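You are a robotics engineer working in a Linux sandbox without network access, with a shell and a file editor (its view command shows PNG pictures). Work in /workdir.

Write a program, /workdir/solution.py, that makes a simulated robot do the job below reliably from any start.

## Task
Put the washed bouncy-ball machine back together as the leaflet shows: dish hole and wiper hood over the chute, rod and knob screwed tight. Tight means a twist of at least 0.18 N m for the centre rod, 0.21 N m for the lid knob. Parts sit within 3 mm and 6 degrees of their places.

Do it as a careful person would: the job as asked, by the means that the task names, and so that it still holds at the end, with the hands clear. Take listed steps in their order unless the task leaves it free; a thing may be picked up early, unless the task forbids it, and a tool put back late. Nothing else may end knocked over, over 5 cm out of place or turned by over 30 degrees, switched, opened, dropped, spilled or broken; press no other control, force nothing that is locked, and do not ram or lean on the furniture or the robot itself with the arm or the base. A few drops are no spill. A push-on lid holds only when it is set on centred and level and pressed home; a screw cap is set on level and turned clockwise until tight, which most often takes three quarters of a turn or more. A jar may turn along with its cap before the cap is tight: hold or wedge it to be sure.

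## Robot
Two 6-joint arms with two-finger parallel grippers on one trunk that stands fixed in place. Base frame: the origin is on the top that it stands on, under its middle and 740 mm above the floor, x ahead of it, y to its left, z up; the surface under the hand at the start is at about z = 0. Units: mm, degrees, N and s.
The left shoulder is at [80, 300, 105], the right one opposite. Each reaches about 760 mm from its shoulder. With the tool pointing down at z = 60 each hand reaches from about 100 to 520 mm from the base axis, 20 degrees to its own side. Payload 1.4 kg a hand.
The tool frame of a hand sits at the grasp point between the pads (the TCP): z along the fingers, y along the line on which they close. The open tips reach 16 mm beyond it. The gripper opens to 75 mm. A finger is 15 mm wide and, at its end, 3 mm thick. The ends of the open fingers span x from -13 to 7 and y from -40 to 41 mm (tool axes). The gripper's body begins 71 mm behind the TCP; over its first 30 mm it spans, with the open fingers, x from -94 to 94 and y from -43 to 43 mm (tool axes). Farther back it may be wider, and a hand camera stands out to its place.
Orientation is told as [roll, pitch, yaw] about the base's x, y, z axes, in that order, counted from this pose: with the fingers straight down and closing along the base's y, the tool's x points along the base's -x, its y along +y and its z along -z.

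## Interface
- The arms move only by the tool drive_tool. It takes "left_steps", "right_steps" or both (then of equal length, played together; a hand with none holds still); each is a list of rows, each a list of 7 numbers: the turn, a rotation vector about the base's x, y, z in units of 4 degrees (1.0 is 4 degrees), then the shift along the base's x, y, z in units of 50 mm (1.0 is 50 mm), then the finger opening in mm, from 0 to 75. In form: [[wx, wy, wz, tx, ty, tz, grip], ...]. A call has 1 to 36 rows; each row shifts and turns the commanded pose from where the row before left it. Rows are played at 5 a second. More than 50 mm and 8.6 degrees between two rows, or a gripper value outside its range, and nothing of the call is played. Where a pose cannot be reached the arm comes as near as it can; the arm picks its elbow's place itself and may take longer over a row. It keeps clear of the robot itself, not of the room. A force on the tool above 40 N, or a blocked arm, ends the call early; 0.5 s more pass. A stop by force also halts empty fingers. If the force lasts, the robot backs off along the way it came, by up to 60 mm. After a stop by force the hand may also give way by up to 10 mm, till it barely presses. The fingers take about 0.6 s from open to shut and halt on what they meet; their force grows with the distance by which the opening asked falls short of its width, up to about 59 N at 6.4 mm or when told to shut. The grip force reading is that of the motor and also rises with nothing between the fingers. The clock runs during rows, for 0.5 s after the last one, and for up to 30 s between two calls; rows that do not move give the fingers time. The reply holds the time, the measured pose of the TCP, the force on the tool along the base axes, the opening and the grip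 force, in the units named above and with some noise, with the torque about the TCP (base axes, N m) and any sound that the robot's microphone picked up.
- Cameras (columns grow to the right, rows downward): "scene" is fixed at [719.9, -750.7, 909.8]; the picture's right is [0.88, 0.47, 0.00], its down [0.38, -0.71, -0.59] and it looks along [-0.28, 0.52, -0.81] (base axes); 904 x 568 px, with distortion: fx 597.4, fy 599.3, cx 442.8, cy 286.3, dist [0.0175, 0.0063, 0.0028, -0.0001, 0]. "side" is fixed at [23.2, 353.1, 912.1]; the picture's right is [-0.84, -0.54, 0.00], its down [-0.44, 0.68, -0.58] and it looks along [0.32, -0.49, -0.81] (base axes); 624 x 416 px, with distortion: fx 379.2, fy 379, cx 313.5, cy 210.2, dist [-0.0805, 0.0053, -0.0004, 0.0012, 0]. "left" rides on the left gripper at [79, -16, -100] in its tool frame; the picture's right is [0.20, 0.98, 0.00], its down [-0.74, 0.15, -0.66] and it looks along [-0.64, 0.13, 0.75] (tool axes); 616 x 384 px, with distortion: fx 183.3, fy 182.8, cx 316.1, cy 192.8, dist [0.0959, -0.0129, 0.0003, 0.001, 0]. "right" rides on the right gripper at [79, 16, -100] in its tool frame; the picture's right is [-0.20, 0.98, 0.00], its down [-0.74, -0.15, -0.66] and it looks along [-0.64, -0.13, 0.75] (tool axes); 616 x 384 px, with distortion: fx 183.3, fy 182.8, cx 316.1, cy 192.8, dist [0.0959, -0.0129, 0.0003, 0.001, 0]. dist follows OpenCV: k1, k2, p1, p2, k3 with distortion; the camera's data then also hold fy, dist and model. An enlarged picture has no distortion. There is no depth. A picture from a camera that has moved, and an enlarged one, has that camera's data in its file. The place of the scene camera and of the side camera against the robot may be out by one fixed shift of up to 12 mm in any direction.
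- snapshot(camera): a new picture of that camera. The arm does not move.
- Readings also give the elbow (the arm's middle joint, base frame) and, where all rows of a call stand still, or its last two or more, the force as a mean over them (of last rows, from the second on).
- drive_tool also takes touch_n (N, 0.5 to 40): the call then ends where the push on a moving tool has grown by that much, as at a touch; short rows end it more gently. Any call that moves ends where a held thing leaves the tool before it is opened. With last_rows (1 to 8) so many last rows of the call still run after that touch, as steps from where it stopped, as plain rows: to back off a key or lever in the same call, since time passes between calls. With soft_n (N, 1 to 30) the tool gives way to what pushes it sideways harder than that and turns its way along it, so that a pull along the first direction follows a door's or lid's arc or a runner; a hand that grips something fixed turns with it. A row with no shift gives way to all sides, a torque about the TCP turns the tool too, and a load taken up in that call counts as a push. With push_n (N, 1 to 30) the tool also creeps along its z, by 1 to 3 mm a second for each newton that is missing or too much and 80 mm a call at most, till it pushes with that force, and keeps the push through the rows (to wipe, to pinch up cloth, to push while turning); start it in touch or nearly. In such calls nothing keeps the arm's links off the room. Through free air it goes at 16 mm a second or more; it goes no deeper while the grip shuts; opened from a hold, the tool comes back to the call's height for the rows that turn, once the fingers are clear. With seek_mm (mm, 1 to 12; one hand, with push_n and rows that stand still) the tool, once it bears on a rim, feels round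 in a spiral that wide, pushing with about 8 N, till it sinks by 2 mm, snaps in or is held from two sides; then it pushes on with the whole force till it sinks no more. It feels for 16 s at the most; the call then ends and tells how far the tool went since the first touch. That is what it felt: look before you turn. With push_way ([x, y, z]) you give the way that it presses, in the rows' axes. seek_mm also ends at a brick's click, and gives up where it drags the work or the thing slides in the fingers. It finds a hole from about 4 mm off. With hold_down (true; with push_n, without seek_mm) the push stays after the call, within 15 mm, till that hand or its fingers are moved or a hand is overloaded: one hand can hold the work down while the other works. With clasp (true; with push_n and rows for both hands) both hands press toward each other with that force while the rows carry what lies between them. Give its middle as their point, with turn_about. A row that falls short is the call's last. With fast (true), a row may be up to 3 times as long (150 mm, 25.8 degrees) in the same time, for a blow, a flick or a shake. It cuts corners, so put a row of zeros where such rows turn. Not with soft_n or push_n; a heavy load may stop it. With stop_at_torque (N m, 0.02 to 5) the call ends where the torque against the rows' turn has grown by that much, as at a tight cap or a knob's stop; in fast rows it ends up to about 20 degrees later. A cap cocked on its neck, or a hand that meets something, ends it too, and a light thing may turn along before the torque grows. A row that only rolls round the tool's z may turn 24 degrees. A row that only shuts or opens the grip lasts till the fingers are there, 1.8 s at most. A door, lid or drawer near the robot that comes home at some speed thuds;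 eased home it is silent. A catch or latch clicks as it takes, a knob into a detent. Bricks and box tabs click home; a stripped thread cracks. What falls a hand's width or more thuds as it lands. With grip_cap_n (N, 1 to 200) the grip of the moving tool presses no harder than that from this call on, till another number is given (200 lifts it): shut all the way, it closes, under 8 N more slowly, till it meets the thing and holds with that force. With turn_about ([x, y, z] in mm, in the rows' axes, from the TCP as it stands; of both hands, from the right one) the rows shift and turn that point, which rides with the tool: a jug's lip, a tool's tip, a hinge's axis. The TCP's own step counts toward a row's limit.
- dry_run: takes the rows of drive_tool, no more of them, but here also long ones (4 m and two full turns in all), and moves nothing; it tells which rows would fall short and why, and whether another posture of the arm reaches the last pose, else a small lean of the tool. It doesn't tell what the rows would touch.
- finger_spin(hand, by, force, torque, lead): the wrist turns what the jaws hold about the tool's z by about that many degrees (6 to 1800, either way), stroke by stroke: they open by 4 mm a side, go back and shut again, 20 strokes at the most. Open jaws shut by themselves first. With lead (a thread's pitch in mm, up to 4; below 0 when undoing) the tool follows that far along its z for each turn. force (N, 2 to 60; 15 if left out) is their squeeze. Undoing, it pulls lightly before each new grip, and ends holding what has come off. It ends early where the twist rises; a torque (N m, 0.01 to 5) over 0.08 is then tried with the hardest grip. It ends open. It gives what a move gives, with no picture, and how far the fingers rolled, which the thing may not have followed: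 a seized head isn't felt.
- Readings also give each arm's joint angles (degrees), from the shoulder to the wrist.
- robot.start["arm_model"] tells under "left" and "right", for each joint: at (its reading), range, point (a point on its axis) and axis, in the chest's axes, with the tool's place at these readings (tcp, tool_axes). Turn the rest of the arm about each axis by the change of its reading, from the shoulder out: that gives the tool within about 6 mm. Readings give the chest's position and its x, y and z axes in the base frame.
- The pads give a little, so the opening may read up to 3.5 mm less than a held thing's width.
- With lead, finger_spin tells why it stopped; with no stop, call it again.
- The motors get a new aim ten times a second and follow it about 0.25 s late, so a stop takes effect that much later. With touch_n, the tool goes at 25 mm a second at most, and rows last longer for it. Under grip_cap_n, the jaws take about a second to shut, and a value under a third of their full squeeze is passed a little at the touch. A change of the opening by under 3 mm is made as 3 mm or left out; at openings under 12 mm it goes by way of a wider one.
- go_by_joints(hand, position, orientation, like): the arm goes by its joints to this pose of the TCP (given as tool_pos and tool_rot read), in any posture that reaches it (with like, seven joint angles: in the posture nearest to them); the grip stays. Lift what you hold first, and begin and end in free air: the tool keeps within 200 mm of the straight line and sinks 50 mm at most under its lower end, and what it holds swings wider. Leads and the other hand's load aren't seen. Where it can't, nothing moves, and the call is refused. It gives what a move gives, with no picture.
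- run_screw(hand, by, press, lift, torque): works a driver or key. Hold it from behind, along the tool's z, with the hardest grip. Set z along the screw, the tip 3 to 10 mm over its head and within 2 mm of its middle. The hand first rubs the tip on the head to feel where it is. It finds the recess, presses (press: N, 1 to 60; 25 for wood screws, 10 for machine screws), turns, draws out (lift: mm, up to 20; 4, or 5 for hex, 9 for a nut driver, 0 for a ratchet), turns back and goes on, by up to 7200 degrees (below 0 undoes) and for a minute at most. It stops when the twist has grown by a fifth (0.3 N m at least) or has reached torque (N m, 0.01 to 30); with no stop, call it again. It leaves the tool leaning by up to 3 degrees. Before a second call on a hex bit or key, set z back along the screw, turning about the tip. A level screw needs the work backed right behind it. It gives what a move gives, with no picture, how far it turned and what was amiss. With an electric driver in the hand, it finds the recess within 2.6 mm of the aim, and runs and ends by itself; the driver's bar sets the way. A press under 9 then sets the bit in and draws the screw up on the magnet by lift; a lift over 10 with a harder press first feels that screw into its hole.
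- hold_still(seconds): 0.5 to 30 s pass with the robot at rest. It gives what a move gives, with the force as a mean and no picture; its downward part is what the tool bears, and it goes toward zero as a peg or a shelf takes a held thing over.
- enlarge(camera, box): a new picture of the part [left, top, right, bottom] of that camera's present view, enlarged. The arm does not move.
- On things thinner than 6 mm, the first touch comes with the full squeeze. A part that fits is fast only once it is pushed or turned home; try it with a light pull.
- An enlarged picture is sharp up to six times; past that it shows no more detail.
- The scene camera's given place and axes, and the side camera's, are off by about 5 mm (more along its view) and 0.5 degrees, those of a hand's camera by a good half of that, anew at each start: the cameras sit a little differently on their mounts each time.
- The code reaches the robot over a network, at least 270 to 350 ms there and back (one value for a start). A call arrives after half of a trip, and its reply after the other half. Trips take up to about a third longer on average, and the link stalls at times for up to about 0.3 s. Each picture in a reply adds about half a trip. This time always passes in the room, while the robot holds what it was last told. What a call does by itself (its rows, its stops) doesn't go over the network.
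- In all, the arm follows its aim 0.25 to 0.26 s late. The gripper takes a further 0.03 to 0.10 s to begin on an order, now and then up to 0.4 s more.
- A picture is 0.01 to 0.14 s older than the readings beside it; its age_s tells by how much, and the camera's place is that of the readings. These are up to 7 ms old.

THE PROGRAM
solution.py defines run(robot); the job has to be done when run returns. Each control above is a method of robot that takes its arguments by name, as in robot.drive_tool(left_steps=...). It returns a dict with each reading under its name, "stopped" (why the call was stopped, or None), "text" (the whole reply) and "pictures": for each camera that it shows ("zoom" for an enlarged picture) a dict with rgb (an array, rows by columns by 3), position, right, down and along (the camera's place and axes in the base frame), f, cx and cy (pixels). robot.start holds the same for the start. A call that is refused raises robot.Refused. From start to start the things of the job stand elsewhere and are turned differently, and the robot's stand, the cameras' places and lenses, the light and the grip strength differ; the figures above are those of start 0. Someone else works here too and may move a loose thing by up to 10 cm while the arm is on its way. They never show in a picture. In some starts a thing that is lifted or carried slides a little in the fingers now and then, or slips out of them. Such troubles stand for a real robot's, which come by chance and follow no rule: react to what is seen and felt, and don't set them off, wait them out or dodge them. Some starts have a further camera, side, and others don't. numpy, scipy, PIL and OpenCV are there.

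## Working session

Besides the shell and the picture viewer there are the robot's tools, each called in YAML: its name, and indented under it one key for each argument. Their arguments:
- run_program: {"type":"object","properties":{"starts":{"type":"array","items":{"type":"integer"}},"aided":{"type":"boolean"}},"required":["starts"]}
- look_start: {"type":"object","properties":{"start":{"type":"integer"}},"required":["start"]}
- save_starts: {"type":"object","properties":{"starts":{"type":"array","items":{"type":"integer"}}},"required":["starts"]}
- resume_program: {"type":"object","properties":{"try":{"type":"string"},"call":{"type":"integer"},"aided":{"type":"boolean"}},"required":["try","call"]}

Start 0 reads:
t: 0.0
left_tool_pos: [397.6, 296.8, 109.0]
left_tool_rot: [-0.2, 1.3, 0.1]
left_force: [0.4, -0.4, -0.5]
left_wrist_torque: [0.01, -0.02, 0.01]
left_width: 75.0
left_grasp_force: 0.0
left_joint angles: [0.4, 25.8, 0.0, 76.7, 78.8, 89.8, 0.5]
left_elbow: [194.8, 299.1, 343.0]
right_tool_pos: [397.6, -296.8, 117.2]
right_tool_rot: [0.2, 2.1, 0.0]
right_force: [-0.3, 0.0, -0.6]
right_wrist_torque: [0.0, 0.0, -0.03]
right_width: 75.0
right_grasp_force: 0.0
right_joint angles: [0.4, 26.7, 0.0, 73.8, 81.6, 89.8, 0.4]
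right_elbow: [198.0, -298.8, 340.9]
chest position: [0.1, -0.0, 104.9]
chest axes: [[1.0, 0.0, 0.0], [0.0, 1.0, 0.0], [0.0, 0.0, 1.0]]
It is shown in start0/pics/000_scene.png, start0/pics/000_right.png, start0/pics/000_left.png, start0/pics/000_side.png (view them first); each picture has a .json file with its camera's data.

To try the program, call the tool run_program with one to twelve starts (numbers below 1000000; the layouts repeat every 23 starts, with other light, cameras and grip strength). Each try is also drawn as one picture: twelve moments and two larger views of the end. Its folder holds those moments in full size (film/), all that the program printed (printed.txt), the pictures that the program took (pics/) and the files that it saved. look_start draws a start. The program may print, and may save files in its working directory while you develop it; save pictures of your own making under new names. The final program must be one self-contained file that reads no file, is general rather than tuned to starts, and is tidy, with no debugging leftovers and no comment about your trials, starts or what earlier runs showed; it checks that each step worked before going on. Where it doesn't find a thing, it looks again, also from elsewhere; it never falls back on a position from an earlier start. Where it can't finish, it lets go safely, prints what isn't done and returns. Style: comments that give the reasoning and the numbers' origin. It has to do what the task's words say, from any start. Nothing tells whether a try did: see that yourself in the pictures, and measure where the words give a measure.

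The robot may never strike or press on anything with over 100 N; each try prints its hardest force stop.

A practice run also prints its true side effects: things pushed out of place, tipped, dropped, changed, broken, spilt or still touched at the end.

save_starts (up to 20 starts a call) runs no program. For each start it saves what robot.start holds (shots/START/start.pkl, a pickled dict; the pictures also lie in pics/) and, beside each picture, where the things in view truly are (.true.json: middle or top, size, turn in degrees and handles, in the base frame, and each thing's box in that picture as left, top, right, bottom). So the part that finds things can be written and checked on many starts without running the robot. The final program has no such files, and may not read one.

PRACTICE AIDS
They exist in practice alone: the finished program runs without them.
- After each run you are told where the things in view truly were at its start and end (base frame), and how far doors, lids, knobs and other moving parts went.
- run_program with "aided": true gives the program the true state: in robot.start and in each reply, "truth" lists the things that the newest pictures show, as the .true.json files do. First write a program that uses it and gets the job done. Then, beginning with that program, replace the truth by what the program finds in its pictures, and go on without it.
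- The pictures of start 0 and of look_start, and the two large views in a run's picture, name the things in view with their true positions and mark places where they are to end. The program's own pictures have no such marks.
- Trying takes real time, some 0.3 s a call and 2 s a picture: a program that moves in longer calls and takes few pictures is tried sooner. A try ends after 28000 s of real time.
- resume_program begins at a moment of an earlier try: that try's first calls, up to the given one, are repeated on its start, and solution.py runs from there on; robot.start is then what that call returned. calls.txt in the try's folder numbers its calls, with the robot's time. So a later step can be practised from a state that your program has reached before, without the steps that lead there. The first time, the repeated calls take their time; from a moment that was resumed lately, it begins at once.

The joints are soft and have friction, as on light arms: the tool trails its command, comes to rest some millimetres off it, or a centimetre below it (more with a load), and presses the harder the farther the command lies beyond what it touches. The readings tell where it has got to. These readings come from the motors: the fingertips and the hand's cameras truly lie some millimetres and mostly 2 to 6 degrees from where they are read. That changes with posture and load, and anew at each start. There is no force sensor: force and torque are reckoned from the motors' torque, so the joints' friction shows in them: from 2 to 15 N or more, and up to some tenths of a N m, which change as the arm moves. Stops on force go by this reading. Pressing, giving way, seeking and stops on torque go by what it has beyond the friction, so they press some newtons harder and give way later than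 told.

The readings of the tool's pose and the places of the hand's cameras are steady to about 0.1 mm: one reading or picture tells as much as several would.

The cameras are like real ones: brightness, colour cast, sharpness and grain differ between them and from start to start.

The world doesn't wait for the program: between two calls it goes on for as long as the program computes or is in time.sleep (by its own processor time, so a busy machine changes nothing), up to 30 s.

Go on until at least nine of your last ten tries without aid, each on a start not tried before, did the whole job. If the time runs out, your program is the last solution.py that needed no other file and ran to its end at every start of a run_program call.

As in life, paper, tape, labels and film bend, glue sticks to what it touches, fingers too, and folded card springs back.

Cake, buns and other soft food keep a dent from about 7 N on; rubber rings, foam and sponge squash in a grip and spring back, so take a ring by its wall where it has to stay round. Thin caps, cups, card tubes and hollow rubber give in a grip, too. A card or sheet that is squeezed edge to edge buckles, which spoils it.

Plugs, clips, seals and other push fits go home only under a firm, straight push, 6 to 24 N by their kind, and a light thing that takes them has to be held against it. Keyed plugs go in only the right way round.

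```bash
cd /workdir; ls -laR . | head -60; for f in start0/pics/*.json; do echo $f; cat $f; echo; done; nproc; free -g; python3 -c "import cv2, scipy, numpy; print(cv2.__version__, scipy.__version__, numpy.__version__)"; pip list 2>/dev/null
```

```text
.:
total 16
drwxr-xr-x  4 agent agent 4096 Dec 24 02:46 .
drwxr-xr-x 22 root  root  4096 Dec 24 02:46 ..
drwxr-xr-x  2 agent agent 4096 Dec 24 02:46 pics
drwxr-xr-x  3 agent agent 4096 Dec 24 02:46 start0

./pics:
total 8
drwxr-xr-x 2 agent agent 4096 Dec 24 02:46 .
drwxr-xr-x 4 agent agent 4096 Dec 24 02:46 ..

./start0:
total 12
drwxr-xr-x 3 agent agent 4096 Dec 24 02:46 .
drwxr-xr-x 4 agent agent 4096 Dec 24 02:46 ..
drwxr-xr-x 2 agent agent 4096 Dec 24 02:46 pics

./start0/pics:
total 1640
drwxr-xr-x 2 agent agent   4096 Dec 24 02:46 .
drwxr-xr-x 3 agent agent   4096 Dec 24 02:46 ..
-rw-r--r-- 1 agent agent    269 Jan  1  1970 000_left.json
-rw-r--r-- 1 agent agent 240183 Jan  1  1970 000_left.png
-rw-r--r-- 1 agent agent    275 Jan  1  1970 000_right.json
-rw-r--r-- 1 agent agent 336479 Jan  1  1970 000_right.png
-rw-r--r-- 1 agent agent    272 Jan  1  1970 000_scene.json
-rw-r--r-- 1 agent agent 733443 Jan  1  1970 000_scene.png
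-rw-r--r-- 1 agent agent    274 Jan  1  1970 000_side.json
-rw-r--r-- 1 agent agent 335072 Jan  1  1970 000_side.png
start0/pics/000_left.json
{"position": [320.6, 280.4, 210.6], "right": [-0.2035, 0.9791, 0.0023], "down": [0.752, 0.1547, 0.6408], "along": [0.627, 0.132, -0.7677], "f": 183.3, "cx": 316.1, "cy": 192.8, "fy": 182.8, "dist": [0.0959, -0.0129, 0.0003, 0.001, 0], "model": "radial", "age_s": 0.023}
start0/pics/000_right.json
{"position": [322.3, -281.0, 220.1], "right": [0.2026, 0.9793, -0.0031], "down": [0.7614, -0.1556, 0.6295], "along": [0.6159, -0.1299, -0.7771], "f": 183.3, "cx": 316.1, "cy": 192.8, "fy": 182.8, "dist": [0.0959, -0.0129, 0.0003, 0.001, 0], "model": "radial", "age_s": 0.048}
start0/pics/000_scene.json
{"position": [719.9, -750.7, 909.8], "right": [0.8813, 0.4725, 0.0], "down": [0.3817, -0.7121, -0.5892], "along": [-0.2784, 0.5193, -0.808], "f": 597.4, "cx": 442.8, "cy": 286.3, "fy": 599.3, "dist": [0.0175, 0.0063, 0.0028, -0.0001, 0], "model": "radial", "age_s": 0.041}
start0/pics/000_side.json
{"position": [23.2, 353.1, 912.1], "right": [-0.8394, -0.5435, 0.0], "down": [-0.4409, 0.6809, -0.5848], "along": [0.3178, -0.4908, -0.8112], "f": 379.2, "cx": 313.5, "cy": 210.2, "fy": 379.0, "dist": [-0.0805, 0.0053, -0.0004, 0.0012, 0], "model": "radial", "age_s": 0.036}
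2
               total        used        free      shared  buff/cache   available
Mem:               3           0           3           0           0           3
Swap:              0           0           0
4.12.0 1.16.1 2.3.5
```

View /workdir/start0/pics/000_scene.png

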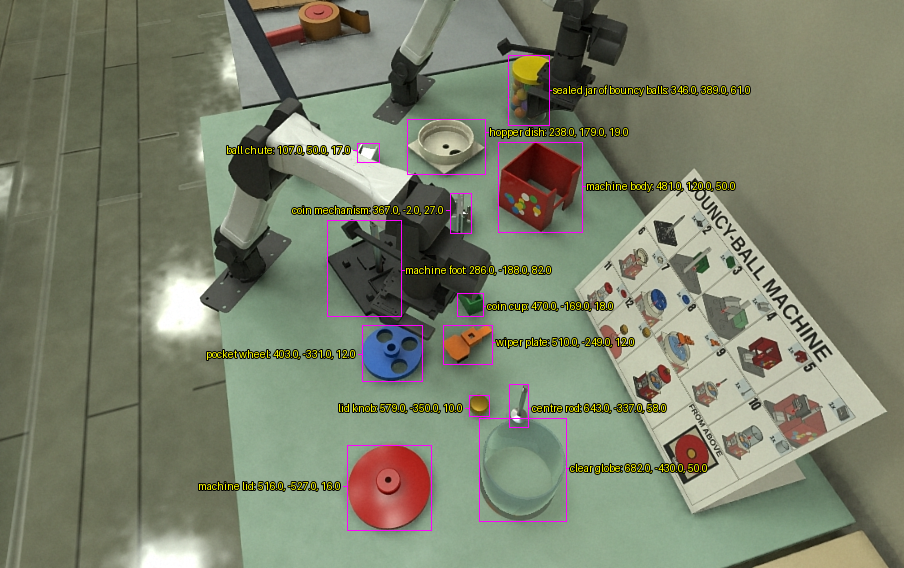

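View /workdir/start0/pics/000_right.png

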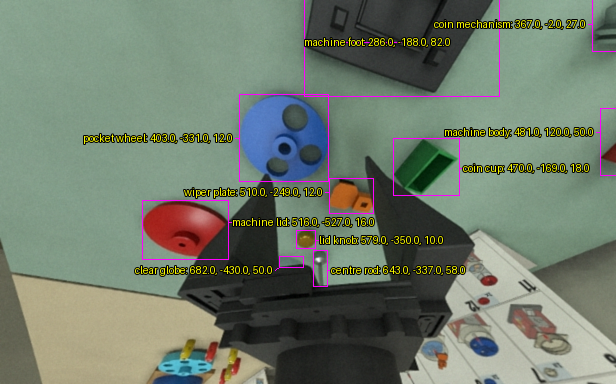

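View /workdir/start0/pics/000_left.png

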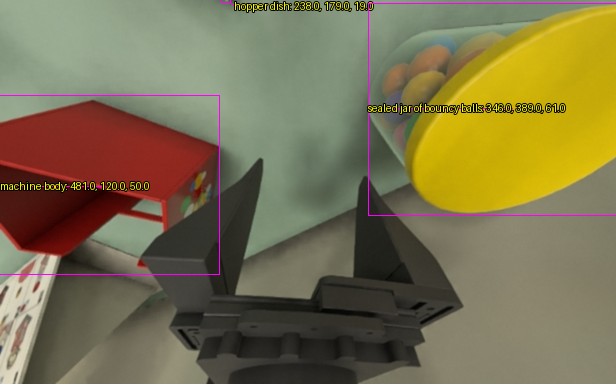

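View /workdir/start0/pics/000_side.png

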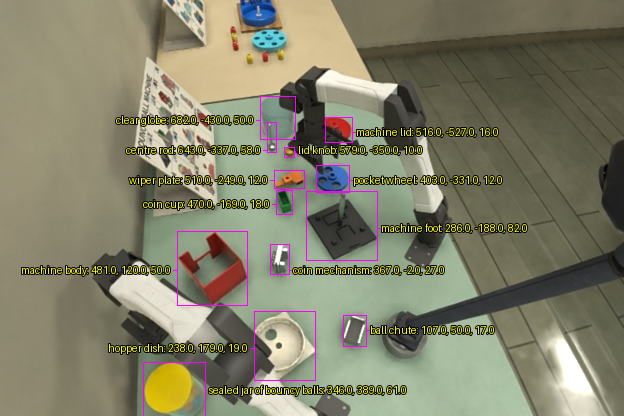

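save_starts:
  starts: [0,1,2,3,4,5,6,7,8,9,10,11,12,13,14,15,16,17,18,19]

```text
shots/0: start.pkl, pics/000_scene.true.json, pics/000_right.true.json, pics/000_left.true.json, pics/000_side.true.json
shots/1: start.pkl, pics/000_scene.true.json, pics/000_right.true.json, pics/000_left.true.json, pics/000_side.true.json
shots/2: start.pkl, pics/000_scene.true.json, pics/000_right.true.json, pics/000_left.true.json, pics/000_side.true.json
shots/3: start.pkl, pics/000_scene.true.json, pics/000_right.true.json, pics/000_left.true.json, pics/000_side.true.json
shots/4: start.pkl, pics/000_scene.true.json, pics/000_right.true.json, pics/000_left.true.json, pics/000_side.true.json
shots/5: start.pkl, pics/000_scene.true.json, pics/000_right.true.json, pics/000_left.true.json, pics/000_side.true.json
shots/6: start.pkl, pics/000_scene.true.json, pics/000_right.true.json, pics/000_left.true.json, pics/000_side.true.json
shots/7: start.pkl, pics/000_scene.true.json, pics/000_right.true.json, pics/000_left.true.json, pics/000_side.true.json
shots/8: start.pkl, pics/000_scene.true.json, pics/000_right.true.json, pics/000_left.true.json, pics/000_side.true.json
shots/9: start.pkl, pics/000_scene.true.json, pics/000_right.true.json, pics/000_left.true.json, pics/000_side.true.json
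shots/10: start.pkl, pics/000_scene.true.json, pics/000_right.true.json, pics/000_left.true.json, pics/000_side.true.json
shots/11: start.pkl, pics/000_scene.true.json, pics/000_right.true.json, pics/000_left.true.json, pics/000_side.true.json
shots/12: start.pkl, pics/000_scene.true.json, pics/000_right.true.json, pics/000_left.true.json, pics/000_side.true.json
shots/13: start.pkl, pics/000_scene.true.json, pics/000_right.true.json, pics/000_left.true.json, pics/000_side.true.json
shots/14: start.pkl, pics/000_scene.true.json, pics/000_right.true.json, pics/000_left.true.json, pics/000_side.true.json
shots/15: start.pkl, pics/000_scene.true.json, pics/000_right.true.json, pics/000_left.true.json, pics/000_side.true.json
shots/16: start.pkl, pics/000_scene.true.json, pics/000_right.true.json, pics/000_left.true.json, pics/000_side.true.json
shots/17: start.pkl, pics/000_scene.true.json, pics/000_right.true.json, pics/000_left.true.json, pics/000_side.true.json
shots/18: start.pkl, pics/000_scene.true.json, pics/000_right.true.json, pics/000_left.true.json, pics/000_side.true.json
shots/19: start.pkl, pics/000_scene.true.json, pics/000_right.true.json, pics/000_left.true.json, pics/000_side.true.json
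```

```bash
cd /workdir; ls -R shots | head -40; cat shots/0/pics/*scene*.true.json
```

```text
shots:
0
1
10
11
12
13
14
15
16
17
18
19
2
3
4
5
6
7
8
9

shots/0:
pics
start.pkl

shots/0/pics:
000_left.json
000_left.png
000_left.true.json
000_right.json
000_right.png
000_right.true.json
000_scene.json
000_scene.png
000_scene.true.json
000_side.json
000_side.png
000_side.true.json

{"time_s": 0.0, "things": [{"name": "machine foot", "centre": [286.0, -188.0, 82.0], "size": [140.0, 156.0, 164.0], "yaw": -118.0, "tilt": 0, "foot_top_z": [0.0, 164.0], "box": [327, 220, 401, 316]}, {"name": "coin cup", "centre": [470.0, -169.0, 18.0], "size": [56.0, 28.0, 36.0], "yaw": 143.0, "tilt": 0, "foot_top_z": [0.0, 36.0], "box": [457, 293, 483, 316]}, {"name": "ball chute", "centre": [107.0, 50.0, 17.0], "size": [38.0, 64.0, 33.0], "yaw": 13.0, "tilt": 0, "foot_top_z": [0.0, 33.0], "box": [357, 143, 379, 162]}, {"name": "machine body", "centre": [481.0, 120.0, 50.0], "size": [112.0, 112.0, 100.0], "yaw": 76.0, "tilt": 0, "foot_top_z": [0.0, 100.0], "box": [498, 142, 582, 232]}, {"name": "coin mechanism", "centre": [367.0, -2.0, 27.0], "size": [62.0, 40.0, 54.0], "yaw": 115.0, "tilt": 0, "foot_top_z": [0.0, 54.0], "box": [450, 193, 471, 233]}, {"name": "hopper dish", "centre": [238.0, 179.0, 19.0], "size": [124.0, 124.0, 38.0], "yaw": 71.0, "tilt": 0, "foot_top_z": [0.0, 38.0], "box": [407, 119, 485, 174]}, {"name": "pocket wheel", "centre": [403.0, -331.0, 12.0], "size": [102.0, 102.0, 24.0], "yaw": -37.0, "tilt": 0, "foot_top_z": [0.0, 25.0], "box": [362, 325, 422, 381]}, {"name": "wiper plate", "centre": [510.0, -249.0, 12.0], "size": [44.0, 89.0, 23.0], "yaw": -28.0, "tilt": 0, "foot_top_z": [0.0, 23.0], "box": [443, 325, 492, 364]}, {"name": "clear globe", "centre": [682.0, -430.0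, 50.0], "size": [114.0, 114.0, 100.0], "yaw": -133.0, "tilt": 0, "foot_top_z": [0.0, 100.0], "box": [479, 418, 566, 521]}, {"name": "machine lid", "centre": [516.0, -527.0, 16.0], "size": [123.0, 123.0, 32.0], "yaw": -61.0, "tilt": 0, "foot_top_z": [0.0, 32.0], "box": [347, 445, 431, 530]}, {"name": "centre rod", "centre": [643.0, -337.0, 58.0], "size": [26.0, 26.0, 115.0], "yaw": -29.0, "tilt": 0, "foot_top_z": [0.0, 115.0], "box": [509, 384, 528, 427]}, {"name": "lid knob", "centre": [579.0, -350.0, 10.0], "size": [32.0, 32.0, 20.0], "yaw": -34.0, "tilt": 0, "foot_top_z": [0.0, 20.0], "box": [469, 395, 489, 416]}, {"name": "sealed jar of bouncy balls", "centre": [346.0, 389.0, 61.0], "size": [94.0, 94.0, 122.0], "yaw": -45.0, "tilt": 0, "foot_top_z": [0.0, 122.0], "box": [508, 55, 549, 125]}]}
```

```bash
cd /workdir; python3 -c "
import pickle,pprint
d=pickle.load(open('shots/0/start.pkl','rb'))
for k,v in d.items():
    if k=='pictures':
        for c,p in v.items(): print(c,{a:(b if a!='rgb' else b.shape) for a,b in p.items()})
    else: print(k); pprint.pprint(v,width=200)
"
python3 -c "
import json,glob
for s in range(20):
    seen={}
    for f in glob.glob(f'shots/{s}/pics/*.true.json'):
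        for t in json.load(open(f))['things']: seen[t['name']]=t
    print('---',s, len(glob.glob(f'shots/{s}/pics/*.true.json')))
    for n,t in sorted(seen.items()): print('  ',n,t['centre'],t['size'],t['yaw'],t['tilt'])
" | head -150
```

```text
stopped
None
text
('t: 0.0\n'
 'left_tool_pos: [397.6, 296.8, 109.0]\n'
 'left_tool_rot: [-0.2, 1.3, 0.1]\n'
 'left_force: [0.4, -0.4, -0.5]\n'
 'left_wrist_torque: [0.01, -0.02, 0.01]\n'
 'left_width: 75.0\n'
 'left_grasp_force: 0.0\n'
 'left_joint angles: [0.4, 25.8, 0.0, 76.7, 78.8, 89.8, 0.5]\n'
 'left_elbow: [194.8, 299.1, 343.0]\n'
 'right_tool_pos: [397.6, -296.8, 117.2]\n'
 'right_tool_rot: [0.2, 2.1, 0.0]\n'
 'right_force: [-0.3, 0.0, -0.6]\n'
 'right_wrist_torque: [0.0, 0.0, -0.03]\n'
 'right_width: 75.0\n'
 'right_grasp_force: 0.0\n'
 'right_joint angles: [0.4, 26.7, 0.0, 73.8, 81.6, 89.8, 0.4]\n'
 'right_elbow: [198.0, -298.8, 340.9]\n'
 'chest position: [0.1, -0.0, 104.9]\n'
 'chest axes: [[1.0, 0.0, 0.0], [0.0, 1.0, 0.0], [0.0, 0.0, 1.0]]')
t
0.0
left_tool_pos
[397.6, 296.8, 109.0]
left_tool_rot
[-0.2, 1.3, 0.1]
left_force
[0.4, -0.4, -0.5]
left_wrist_torque
[0.01, -0.02, 0.01]
left_width
75.0
left_grasp_force
0.0
left_joint angles
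[0.4, 25.8, 0.0, 76.7, 78.8, 89.8, 0.5]
left_elbow
[194.8, 299.1, 343.0]
right_tool_pos
[397.6, -296.8, 117.2]
right_tool_rot
[0.2, 2.1, 0.0]
right_force
[-0.3, 0.0, -0.6]
right_wrist_torque
[0.0, 0.0, -0.03]
right_width
75.0
right_grasp_force
0.0
right_joint angles
[0.4, 26.7, 0.0, 73.8, 81.6, 89.8, 0.4]
right_elbow
[198.0, -298.8, 340.9]
chest position
[0.1, -0.0, 104.9]
chest axes
[[1.0, 0.0, 0.0], [0.0, 1.0, 0.0], [0.0, 0.0, 1.0]]
scene {'position': array([ 719.9, -750.7,  909.8]), 'right': array([0.8813, 0.4725, 0.    ]), 'down': array([ 0.3817, -0.7121, -0.5892]), 'along': array([-0.2784,  0.5193, -0.808 ]), 'f': 597.4, 'cx': 442.8, 'cy': 286.3, 'fy': 599.3, 'dist': array([ 0.0175,  0.0063,  0.0028, -0.0001,  0.    ]), 'model': 'radial', 'age_s': 0.041, 'rgb': (568, 904, 3)}
right {'position': array([ 322.3, -281. ,  220.1]), 'right': array([ 0.2026,  0.9793, -0.0031]), 'down': array([ 0.7614, -0.1556,  0.6295]), 'along': array([ 0.6159, -0.1299, -0.7771]), 'f': 183.3, 'cx': 316.1, 'cy': 192.8, 'fy': 182.8, 'dist': array([ 0.0959, -0.0129,  0.0003,  0.001 ,  0.    ]), 'model': 'radial', 'age_s': 0.048, 'rgb': (384, 616, 3)}
left {'position': array([320.6, 280.4, 210.6]), 'right': array([-0.2035,  0.9791,  0.0023]), 'down': array([0.752 , 0.1547, 0.6408]), 'along': array([ 0.627 ,  0.132 , -0.7677]), 'f': 183.3, 'cx': 316.1, 'cy': 192.8, 'fy': 182.8, 'dist': array([ 0.0959, -0.0129,  0.0003,  0.001 ,  0.    ]), 'model': 'radial', 'age_s': 0.023, 'rgb': (384, 616, 3)}
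side {'position': array([ 23.2, 353.1, 912.1]), 'right': array([-0.8394, -0.5435,  0.    ]), 'down': array([-0.4409,  0.6809, -0.5848]), 'along': array([ 0.3178, -0.4908, -0.8112]), 'f': 379.2, 'cx': 313.5, 'cy': 210.2, 'fy': 379.0, 'dist': array([-0.0805,  0.0053, -0.0004,  0.0012,  0.    ]), 'model': 'radial', 'age_s': 0.036, 'rgb': (416, 624, 3)}
arm_model
{'left': {'at': [0.4, 25.78, 0.0, 76.7, 78.79, 89.84, 0.47],
          'axis': [[0.0, 0.0, -1.0], [0.007, 1.0, 0.0], [0.0, 0.0, 0.0], [0.007, 1.0, 0.0], [0.007, 1.0, 0.0], [0.9997, -0.007, -0.0222], [0.0223, 0.0027, 0.9997]],
          'point': [[60.0, 300.0, -40.9], [80.0, 299.8, 0.0], [80.0, 299.8, 0.0], [194.8, 299.0, 237.8], [447.0, 297.3, 243.4], [484.8, 297.0, 168.5], [444.6, 297.2, 134.1]],
          'range': [[-148.0, 173.0], [-88.0, 118.0], [0.0, 0.0], [2.0, 175.0], [-88.0, 88.0], [2.0, 178.0], [-118.0, 118.0]],
          'slides': [False, False, False, False, False, False, False],
          'tcp': [397.7, 296.8, 4.1],
          'tool_axes': [[-0.9998, -0.0013, 0.0223], [-0.0013, 1.0, -0.0027], [-0.0223, -0.0027, -0.9997]]},
 'right': {'at': [0.41, 26.65, 0.0, 73.81, 81.63, 89.79, 0.37],
           'axis': [[0.0, 0.0, 1.0], [-0.0072, 1.0, 0.0], [0.0, 0.0, 0.0], [-0.0072, 1.0, 0.0], [-0.0072, 1.0, 0.0], [-0.9993, -0.0072, 0.0366], [-0.0366, 0.0034, -0.9993]],
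           'point': [[60.0, -300.0, -40.9], [80.0, -299.8, 0.0], [80.0, -299.8, 0.0], [198.4, -299.0, 236.0], [450.2, -297.2, 250.5], [487.0, -296.9, 175.1], [446.2, -297.1, 141.3]],
           'range': [[-148.0, 173.0], [-88.0, 118.0], [0.0, 0.0], [2.0, 175.0], [-88.0, 88.0], [2.0, 178.0], [-118.0, 118.0]],
           'slides': [False, False, False, False, False, False, False],
           'tcp': [397.5, -296.7, 12.0],
           'tool_axes': [[-0.9993, -0.0008, 0.0366], [-0.0007, 1.0, 0.0034], [-0.0366, 0.0034, -0.9993]]}}
--- 0 4
   ball chute [107.0, 50.0, 17.0] [38.0, 64.0, 33.0] 13.0 0
   centre rod [643.0, -337.0, 58.0] [26.0, 26.0, 115.0] -29.0 0
   clear globe [682.0, -430.0, 50.0] [114.0, 114.0, 100.0] -133.0 0
   coin cup [470.0, -169.0, 18.0] [56.0, 28.0, 36.0] 143.0 0
   coin mechanism [367.0, -2.0, 27.0] [62.0, 40.0, 54.0] 115.0 0
   hopper dish [238.0, 179.0, 19.0] [124.0, 124.0, 38.0] 71.0 0
   lid knob [579.0, -350.0, 10.0] [32.0, 32.0, 20.0] -34.0 0
   machine body [481.0, 120.0, 50.0] [112.0, 112.0, 100.0] 76.0 0
   machine foot [286.0, -188.0, 82.0] [140.0, 156.0, 164.0] -118.0 0
   machine lid [516.0, -527.0, 16.0] [123.0, 123.0, 32.0] -61.0 0
   pocket wheel [403.0, -331.0, 12.0] [102.0, 102.0, 24.0] -37.0 0
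   sealed jar of bouncy balls [346.0, 389.0, 61.0] [94.0, 94.0, 122.0] -45.0 0
   wiper plate [510.0, -249.0, 12.0] [44.0, 89.0, 23.0] -28.0 0
--- 1 4
   ball chute [509.0, 77.0, 17.0] [38.0, 64.0, 33.0] -22.0 0
   ball machine leaflet [656.0, -199.0, 133.0] [420.0, 193.0, 265.0] -88.0 0
   centre rod [365.0, -146.0, 58.0] [26.0, 26.0, 115.0] -106.0 0
   clear globe [427.0, -248.0, 50.0] [114.0, 114.0, 100.0] -89.0 0
   coin cup [181.0, 278.0, 18.0] [56.0, 28.0, 36.0] 7.0 0
   coin mechanism [375.0, 246.0, 27.0] [62.0, 40.0, 54.0] 105.0 0
   hopper dish [177.0, 418.0, 19.0] [124.0, 124.0, 38.0] 88.0 0
   lid knob [356.0, 106.0, 10.0] [32.0, 32.0, 20.0] 135.0 0
   machine body [602.0, 251.0, 50.0] [112.0, 112.0, 100.0] 30.0 0
   machine foot [183.0, -46.0, 82.0] [140.0, 156.0, 164.0] 152.0 0
   machine lid [243.0, -312.0, 16.0] [123.0, 123.0, 32.0] -109.0 0
   pocket wheel [230.0, 140.0, 12.0] [102.0, 102.0, 24.0] 91.0 0
   sealed jar of bouncy balls [670.0, 480.0, 61.0] [94.0, 94.0, 122.0] -90.0 0
   wiper plate [385.0, -3.0, 12.0] [44.0, 89.0, 23.0] 74.0 0
--- 2 4
   ball chute [96.0, 38.0, 17.0] [38.0, 64.0, 33.0] -170.0 0
   ball machine leaflet [658.0, -251.0, 133.0] [420.0, 193.0, 265.0] -92.0 0
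   centre rod [516.0, -277.0, 58.0] [26.0, 26.0, 115.0] -99.0 0
   clear globe [468.0, -377.0, 50.0] [114.0, 114.0, 100.0] -83.0 0
   coin cup [490.0, 99.0, 18.0] [56.0, 28.0, 36.0] 145.0 0
   coin mechanism [325.0, 120.0, 27.0] [62.0, 40.0, 54.0] -83.0 0
   hopper dish [481.0, 304.0, 19.0] [124.0, 124.0, 38.0] 138.0 0
   lid knob [327.0, -120.0, 10.0] [32.0, 32.0, 20.0] -88.0 0
   machine body [453.0, -37.0, 50.0] [112.0, 112.0, 100.0] 20.0 0
   machine foot [273.0, -15.0, 82.0] [140.0, 156.0, 164.0] -87.0 0
   machine lid [247.0, -363.0, 16.0] [123.0, 123.0, 32.0] -98.0 0
   pocket wheel [57.0, -135.0, 12.0] [102.0, 102.0, 24.0] -100.0 0
   sealed jar of bouncy balls [670.0, 380.0, 61.0] [94.0, 94.0, 122.0] -90.0 0
   wiper plate [289.0, -215.0, 12.0] [44.0, 89.0, 23.0] 85.0 0
--- 3 4
   ball chute [162.0, 136.0, 17.0] [38.0, 64.0, 33.0] -118.0 0
   ball machine leaflet [653.0, -186.0, 133.0] [420.0, 193.0, 265.0] -88.0 0
   centre rod [487.0, -138.0, 58.0] [26.0, 26.0, 115.0] -72.0 0
   clear globe [435.0, -406.0, 50.0] [114.0, 114.0, 100.0] -87.0 0
   coin cup [149.0, 33.0, 18.0] [56.0, 28.0, 36.0] 16.0 0
   coin mechanism [194.0, 309.0, 27.0] [62.0, 40.0, 54.0] -30.0 0
   hopper dish [160.0, 440.0, 19.0] [124.0, 124.0, 38.0] -162.0 0
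   lid knob [409.0, -96.0, 10.0] [32.0, 32.0, 20.0] 152.0 0
   machine body [363.0, 371.0, 50.0] [112.0, 112.0, 100.0] -124.0 0
   machine foot [380.0, 84.0, 82.0] [140.0, 156.0, 164.0] 90.0 0
   machine lid [247.0, -278.0, 16.0] [123.0, 123.0, 32.0] -162.0 0
   pocket wheel [254.0, -79.0, 12.0] [102.0, 102.0, 24.0] -68.0 0
   sealed jar of bouncy balls [670.0, 480.0, 61.0] [94.0, 94.0, 122.0] -90.0 0
   wiper plate [400.0, -217.0, 12.0] [44.0, 89.0, 23.0] -84.0 0
--- 4 4
   ball chute [534.0, -189.0, 17.0] [38.0, 64.0, 33.0] 0.0 0
   ball machine leaflet [662.0, -523.0, 133.0] [420.0, 193.0, 265.0] -91.0 0
   centre rod [450.0, -469.0, 58.0] [26.0, 26.0, 115.0] -107.0 0
   clear globe [475.0, -574.0, 50.0] [114.0, 114.0, 100.0] 168.0 0
   coin cup [256.0, -84.0, 18.0] [56.0, 28.0, 36.0] -62.0 0
   coin mechanism [218.0, -179.0, 27.0] [62.0, 40.0, 54.0] -145.0 0
   hopper dish [249.0, 68.0, 19.0] [124.0, 124.0, 38.0] -128.0 0
   lid knob [442.0, -27.0, 10.0] [32.0, 32.0, 20.0] -139.0 0
   machine body [470.0, 186.0, 50.0] [112.0, 112.0, 100.0] 134.0 0
   machine foot [378.0, -178.0, 82.0] [140.0, 156.0, 164.0] -178.0 0
   machine lid [95.0, -511.0, 16.0] [123.0, 123.0, 32.0] -44.0 0
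   pocket wheel [272.0, -367.0, 12.0] [102.0, 102.0, 24.0] 170.0 0
   red tape gun [229.0, 654.0, 29.0] [307.0, 125.0, 58.0] 10.0 0
   sealed jar of bouncy balls [670.0, 180.0, 61.0] [94.0, 94.0, 122.0] -90.0 0
   wiper plate [396.0, -343.0, 12.0] [44.0, 89.0, 23.0] -94.0 0
--- 5 4
   ball chute [437.0, 145.0, 17.0] [38.0, 64.0, 33.0] -107.0 0
   ball machine leaflet [657.0, -487.0, 133.0] [420.0, 193.0, 265.0] -91.0 0
   centre rod [482.0, -415.0, 58.0] [26.0, 26.0, 115.0] -52.0 0
   clear globe [333.0, -604.0, 50.0] [114.0, 114.0, 100.0] -156.0 0
   coin cup [180.0, -179.0, 18.0] [56.0, 28.0, 36.0] -22.0 0
   coin mechanism [449.0, -106.0, 27.0] [62.0, 40.0, 54.0] -130.0 0
   hopper dish [182.0, 123.0, 19.0] [124.0, 124.0, 38.0] 180.0 0
   lid knob [505.0, -354.0, 10.0] [32.0, 32.0, 20.0] 169.0 0
   machine body [601.0, -53.0, 50.0] [112.0, 112.0, 100.0] -131.0 0
   machine foot [298.0, -83.0, 82.0] [140.0, 156.0, 164.0] -179.0 0
   machine lid [83.0, -545.0, 16.0] [123.0, 123.0, 32.0] 23.0 0
   pocket wheel [222.0, -358.0, 12.0] [102.0, 102.0, 24.0] -154.0 0
   red tape gun [229.0, 654.0, 29.0] [307.0, 125.0, 58.0] 10.0 0
   sealed jar of bouncy balls [670.0, 180.0, 61.0] [94.0, 94.0, 122.0] -90.0 0
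   wiper plate [441.0, -219.0, 12.0] [44.0, 89.0, 23.0] 159.0 0
--- 6 4
   ball chute [532.0, 310.0, 17.0] [38.0, 64.0, 33.0] -105.0 0
   ball machine leaflet [654.0, -240.0, 133.0] [420.0, 193.0, 265.0] -90.0 0
   centre rod [393.0, -269.0, 58.0] [26.0, 26.0, 115.0] -80.0 1
   clear globe [429.0, -380.0, 50.0] [114.0, 114.0, 100.0] 95.0 0
   coin cup [137.0, 122.0, 18.0] [56.0, 28.0, 36.0] 174.0 0
   coin mechanism [514.0, -109.0, 27.0] [62.0, 40.0, 54.0] -114.0 0
   hopper dish [234.0, 300.0, 19.0] [124.0, 124.0, 38.0] -179.0 0
   lid knob [438.0, 134.0, 10.0] [32.0, 32.0, 20.0] -51.0 0
   machine body [306.0, 466.0, 50.0] [112.0, 112.0, 100.0] -174.0 0
   machine foot [303.0, 58.0, 82.0] [140.0, 156.0, 164.0] -87.0 0
   machine lid [255.0, -363.0, 16.0] [123.0, 123.0, 32.0] -94.0 0
   pocket wheel [288.0, -110.0, 12.0] [102.0, 102.0, 24.0] 57.0 0
   sealed jar of bouncy balls [670.0, 430.0, 61.0] [94.0, 94.0, 122.0] -90.0 0
   wiper plate [420.0, -136.0, 12.0] [44.0, 89.0, 23.0] -2.0 0
--- 7 4
   ball chute [342.0, 58.0, 17.0] [38.0, 64.0, 33.0] 157.0 0
   ball machine leaflet [642.0, -107.0, 133.0] [420.0, 193.0, 265.0] -93.0 0
   centre rod [471.0, 21.0, 58.0] [26.0, 26.0, 115.0] -65.0 0
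   clear globe [342.0, -262.0, 50.0] [114.0, 114.0, 100.0] -22.0 0
   coin cup [366.0, 579.0, 18.0] [56.0, 28.0, 36.0] 35.0 0
   coin mechanism [109.0, 149.0, 27.0] [62.0, 40.0, 54.0] -77.0 0
   hopper dish [289.0, 398.0, 19.0] [124.0, 124.0, 38.0] 11.0 0
   lid knob [481.0, 72.0, 10.0] [32.0, 32.0, 20.0] 104.0 0
   machine body [616.0, 289.0, 50.0] [112.0, 112.0, 100.0] 179.0 0
   machine foot [305.0, 215.0, 82.0] [140.0, 156.0, 164.0] -3.0 0
   machine lid [138.0, -164.0, 16.0] [123.0, 123.0, 32.0] -176.0 0
   pocket wheel [151.0, 10.0, 12.0] [102.0, 102.0, 24.0] 179.0 0
   sealed jar of bouncy balls [670.0, 580.0, 61.0] [94.0, 94.0, 122.0] -90.0 0
   wiper plate [349.0, -75.0, 12.0] [44.0, 89.0, 23.0] -12.0 0
--- 8 4
   ball chute [547.0, -32.0, 17.0] [38.0, 64.0, 33.0] -100.0 0
   ball machine leaflet [624.0, -399.0, 133.0] [420.0, 193.0, 265.0] -90.0 0
   centre rod [427.0, -387.0, 58.0] [26.0, 26.0, 115.0] -106.0 0
   clear globe [389.0, -597.0, 50.0] [114.0, 114.0, 100.0] -167.0 0
   coin cup [155.0, -79.0, 18.0] [56.0, 28.0, 36.0] 95.0 0
   coin mechanism [491.0, 142.0, 27.0] [62.0, 40.0, 54.0] -71.0 0
   hopper dish [157.0, 56.0, 19.0] [124.0, 124.0, 38.0] 29.0 0
   lid knob [450.0, -164.0, 10.0] [32.0, 32.0, 20.0] 2.0 0
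   machine body [360.0, 65.0, 50.0] [112.0, 112.0, 100.0] -133.0 0
   machine foot [300.0, -160.0, 82.0] [140.0, 156.0, 164.0] 76.0 0
   machine lid [122.0, -500.0, 16.0] [123.0, 123.0, 32.0] 86.0 0
   pocket wheel [317.0, -365.0, 12.0] [102.0, 102.0, 24.0] 116.0 0
   sealed jar of bouncy balls [670.0, 280.0, 61.0] [94.0, 94.0, 122.0] -90.0 0
   wiper plate [538.0, -137.0, 12.0] [44.0, 89.0, 23.0] 109.0 0
--- 9 4
   ball chute [210.0, 189.0, 17.0] [38.0, 64.0, 33.0] -10.0 0
   ball machine leaflet [656.0, -186.0, 133.0] [420.0, 193.0, 265.0] -93.0 0
   centre rod [493.0, -126.0, 58.0] [26.0, 26.0, 115.0] -73.0 0
   clear globe [410.0, -247.0, 50.0] [114.0, 114.0, 100.0] -5.0 0
   coin cup [250.0, 354.0, 18.0] [56.0, 28.0, 36.0] 73.0 0
   coin mechanism [307.0, 217.0, 27.0] [62.0, 40.0, 54.0] -136.0 0
   hopper dish [469.0, 432.0, 19.0] [124.0, 124.0, 38.0] -47.0 0
   lid knob [511.0, -177.0, 10.0] [32.0, 32.0, 20.0] -72.0 0
   machine body [547.0, 163.0, 50.0] [112.0, 112.0, 100.0] -147.0 0
   machine foot [311.0, 57.0, 82.0] [140.0, 156.0, 164.0] -96.0 0
   machine lid [240.0, -322.0, 16.0] [123.0, 123.0, 32.0] 96.0 0
   pocket wheel [113.0, -120.0, 12.0] [102.0, 102.0, 24.0] 163.0 0
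   sealed jar of bouncy balls [670.0, 480.0, 61.0] [94.0, 94.0, 122.0] -90.0 0Exception ignored on flushing sys.stdout:
BrokenPipeError: [Errno 32] Broken pipe
```

save_starts:
  starts: [20,21,22]

```text
shots/20: start.pkl, pics/000_scene.true.json, pics/000_right.true.json, pics/000_left.true.json, pics/000_side.true.json
shots/21: start.pkl, pics/000_scene.true.json, pics/000_right.true.json, pics/000_left.true.json, pics/000_side.true.json
shots/22: start.pkl, pics/000_scene.true.json, pics/000_right.true.json, pics/000_left.true.json, pics/000_side.true.json
```

```bash
cd /workdir; mkdir -p view; python3 -c "
import cv2,numpy as np
for k in range(0,23,6):
    ims=[cv2.imread(f'shots/{s}/pics/000_scene.png') for s in range(k,min(k+6,23))]
    ims=[cv2.resize(i,(904,568)) for i in ims]
    while len(ims)<6: ims.append(np.zeros_like(ims[0]))
    cv2.imwrite(f'view/sc{k}.png',np.vstack([np.hstack(ims[i:i+2]) for i in (0,2,4)]))
"
python3 -c "
import json,glob
for s in range(23):
    print(s, sorted(f.split('_')[-1][:-4] for f in glob.glob(f'shots/{s}/pics/*.png')), json.load(open(f'shots/{s}/pics/000_scene.json'))['position'], json.load(open(f'shots/{s}/pics/000_scene.json'))['f'])
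"
```

```text
0 ['left', 'right', 'scene', 'side'] [719.9, -750.7, 909.8] 597.4
1 ['left', 'right', 'scene', 'side'] [-244.2, -571.2, 1168.8] 742.5
2 ['left', 'right', 'scene', 'side'] [601.2, 464.3, 928.9] 512.3
3 ['left', 'right', 'scene', 'side'] [-196.0, 679.4, 1248.7] 698.8
4 ['left', 'right', 'scene', 'side'] [64.2, 429.1, 1027.1] 623.2
5 ['left', 'right', 'scene', 'side'] [176.6, -1043.5, 676.8] 627.9
6 ['left', 'right', 'scene', 'side'] [-76.4, -658.1, 1240.1] 770.1
7 ['left', 'right', 'scene', 'side'] [105.1, -611.2, 1214.2] 770.1
8 ['left', 'right', 'scene', 'side'] [-167.8, -919.7, 684.6] 675.8
9 ['left', 'right', 'scene', 'side'] [672.5, 557.0, 881.2] 502.9
10 ['left', 'right', 'scene', 'side'] [-112.5, 589.6, 861.7] 704.6
11 ['left', 'right', 'scene', 'side'] [-98.2, -1032.6, 1206.2] 768.5
12 ['left', 'right', 'scene', 'side'] [29.5, 371.2, 960.1] 492.6
13 ['left', 'right', 'scene', 'side'] [22.1, -378.4, 966.5] 640.4
14 ['left', 'right', 'scene', 'side'] [-150.1, -566.0, 916.8] 770.1
15 ['left', 'right', 'scene', 'side'] [891.0, -1602.3, 1062.5] 770.1
16 ['left', 'right', 'scene', 'side'] [-302.3, -766.5, 696.9] 605.5
17 ['left', 'right', 'scene', 'side'] [350.5, 783.7, 1221.9] 755.2
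18 ['left', 'right', 'scene', 'side'] [-114.6, -977.8, 721.7] 624.5
19 ['left', 'right', 'scene', 'side'] [-107.5, 260.0, 941.7] 682.4
20 ['left', 'right', 'scene', 'side'] [-1171.3, -1406.5, 1337.4] 770.1
21 ['left', 'right', 'scene', 'side'] [527.5, 942.5, 1513.4] 770.1
22 ['left', 'right', 'scene', 'side'] [433.4, 1281.5, 830.8] 770.1
```

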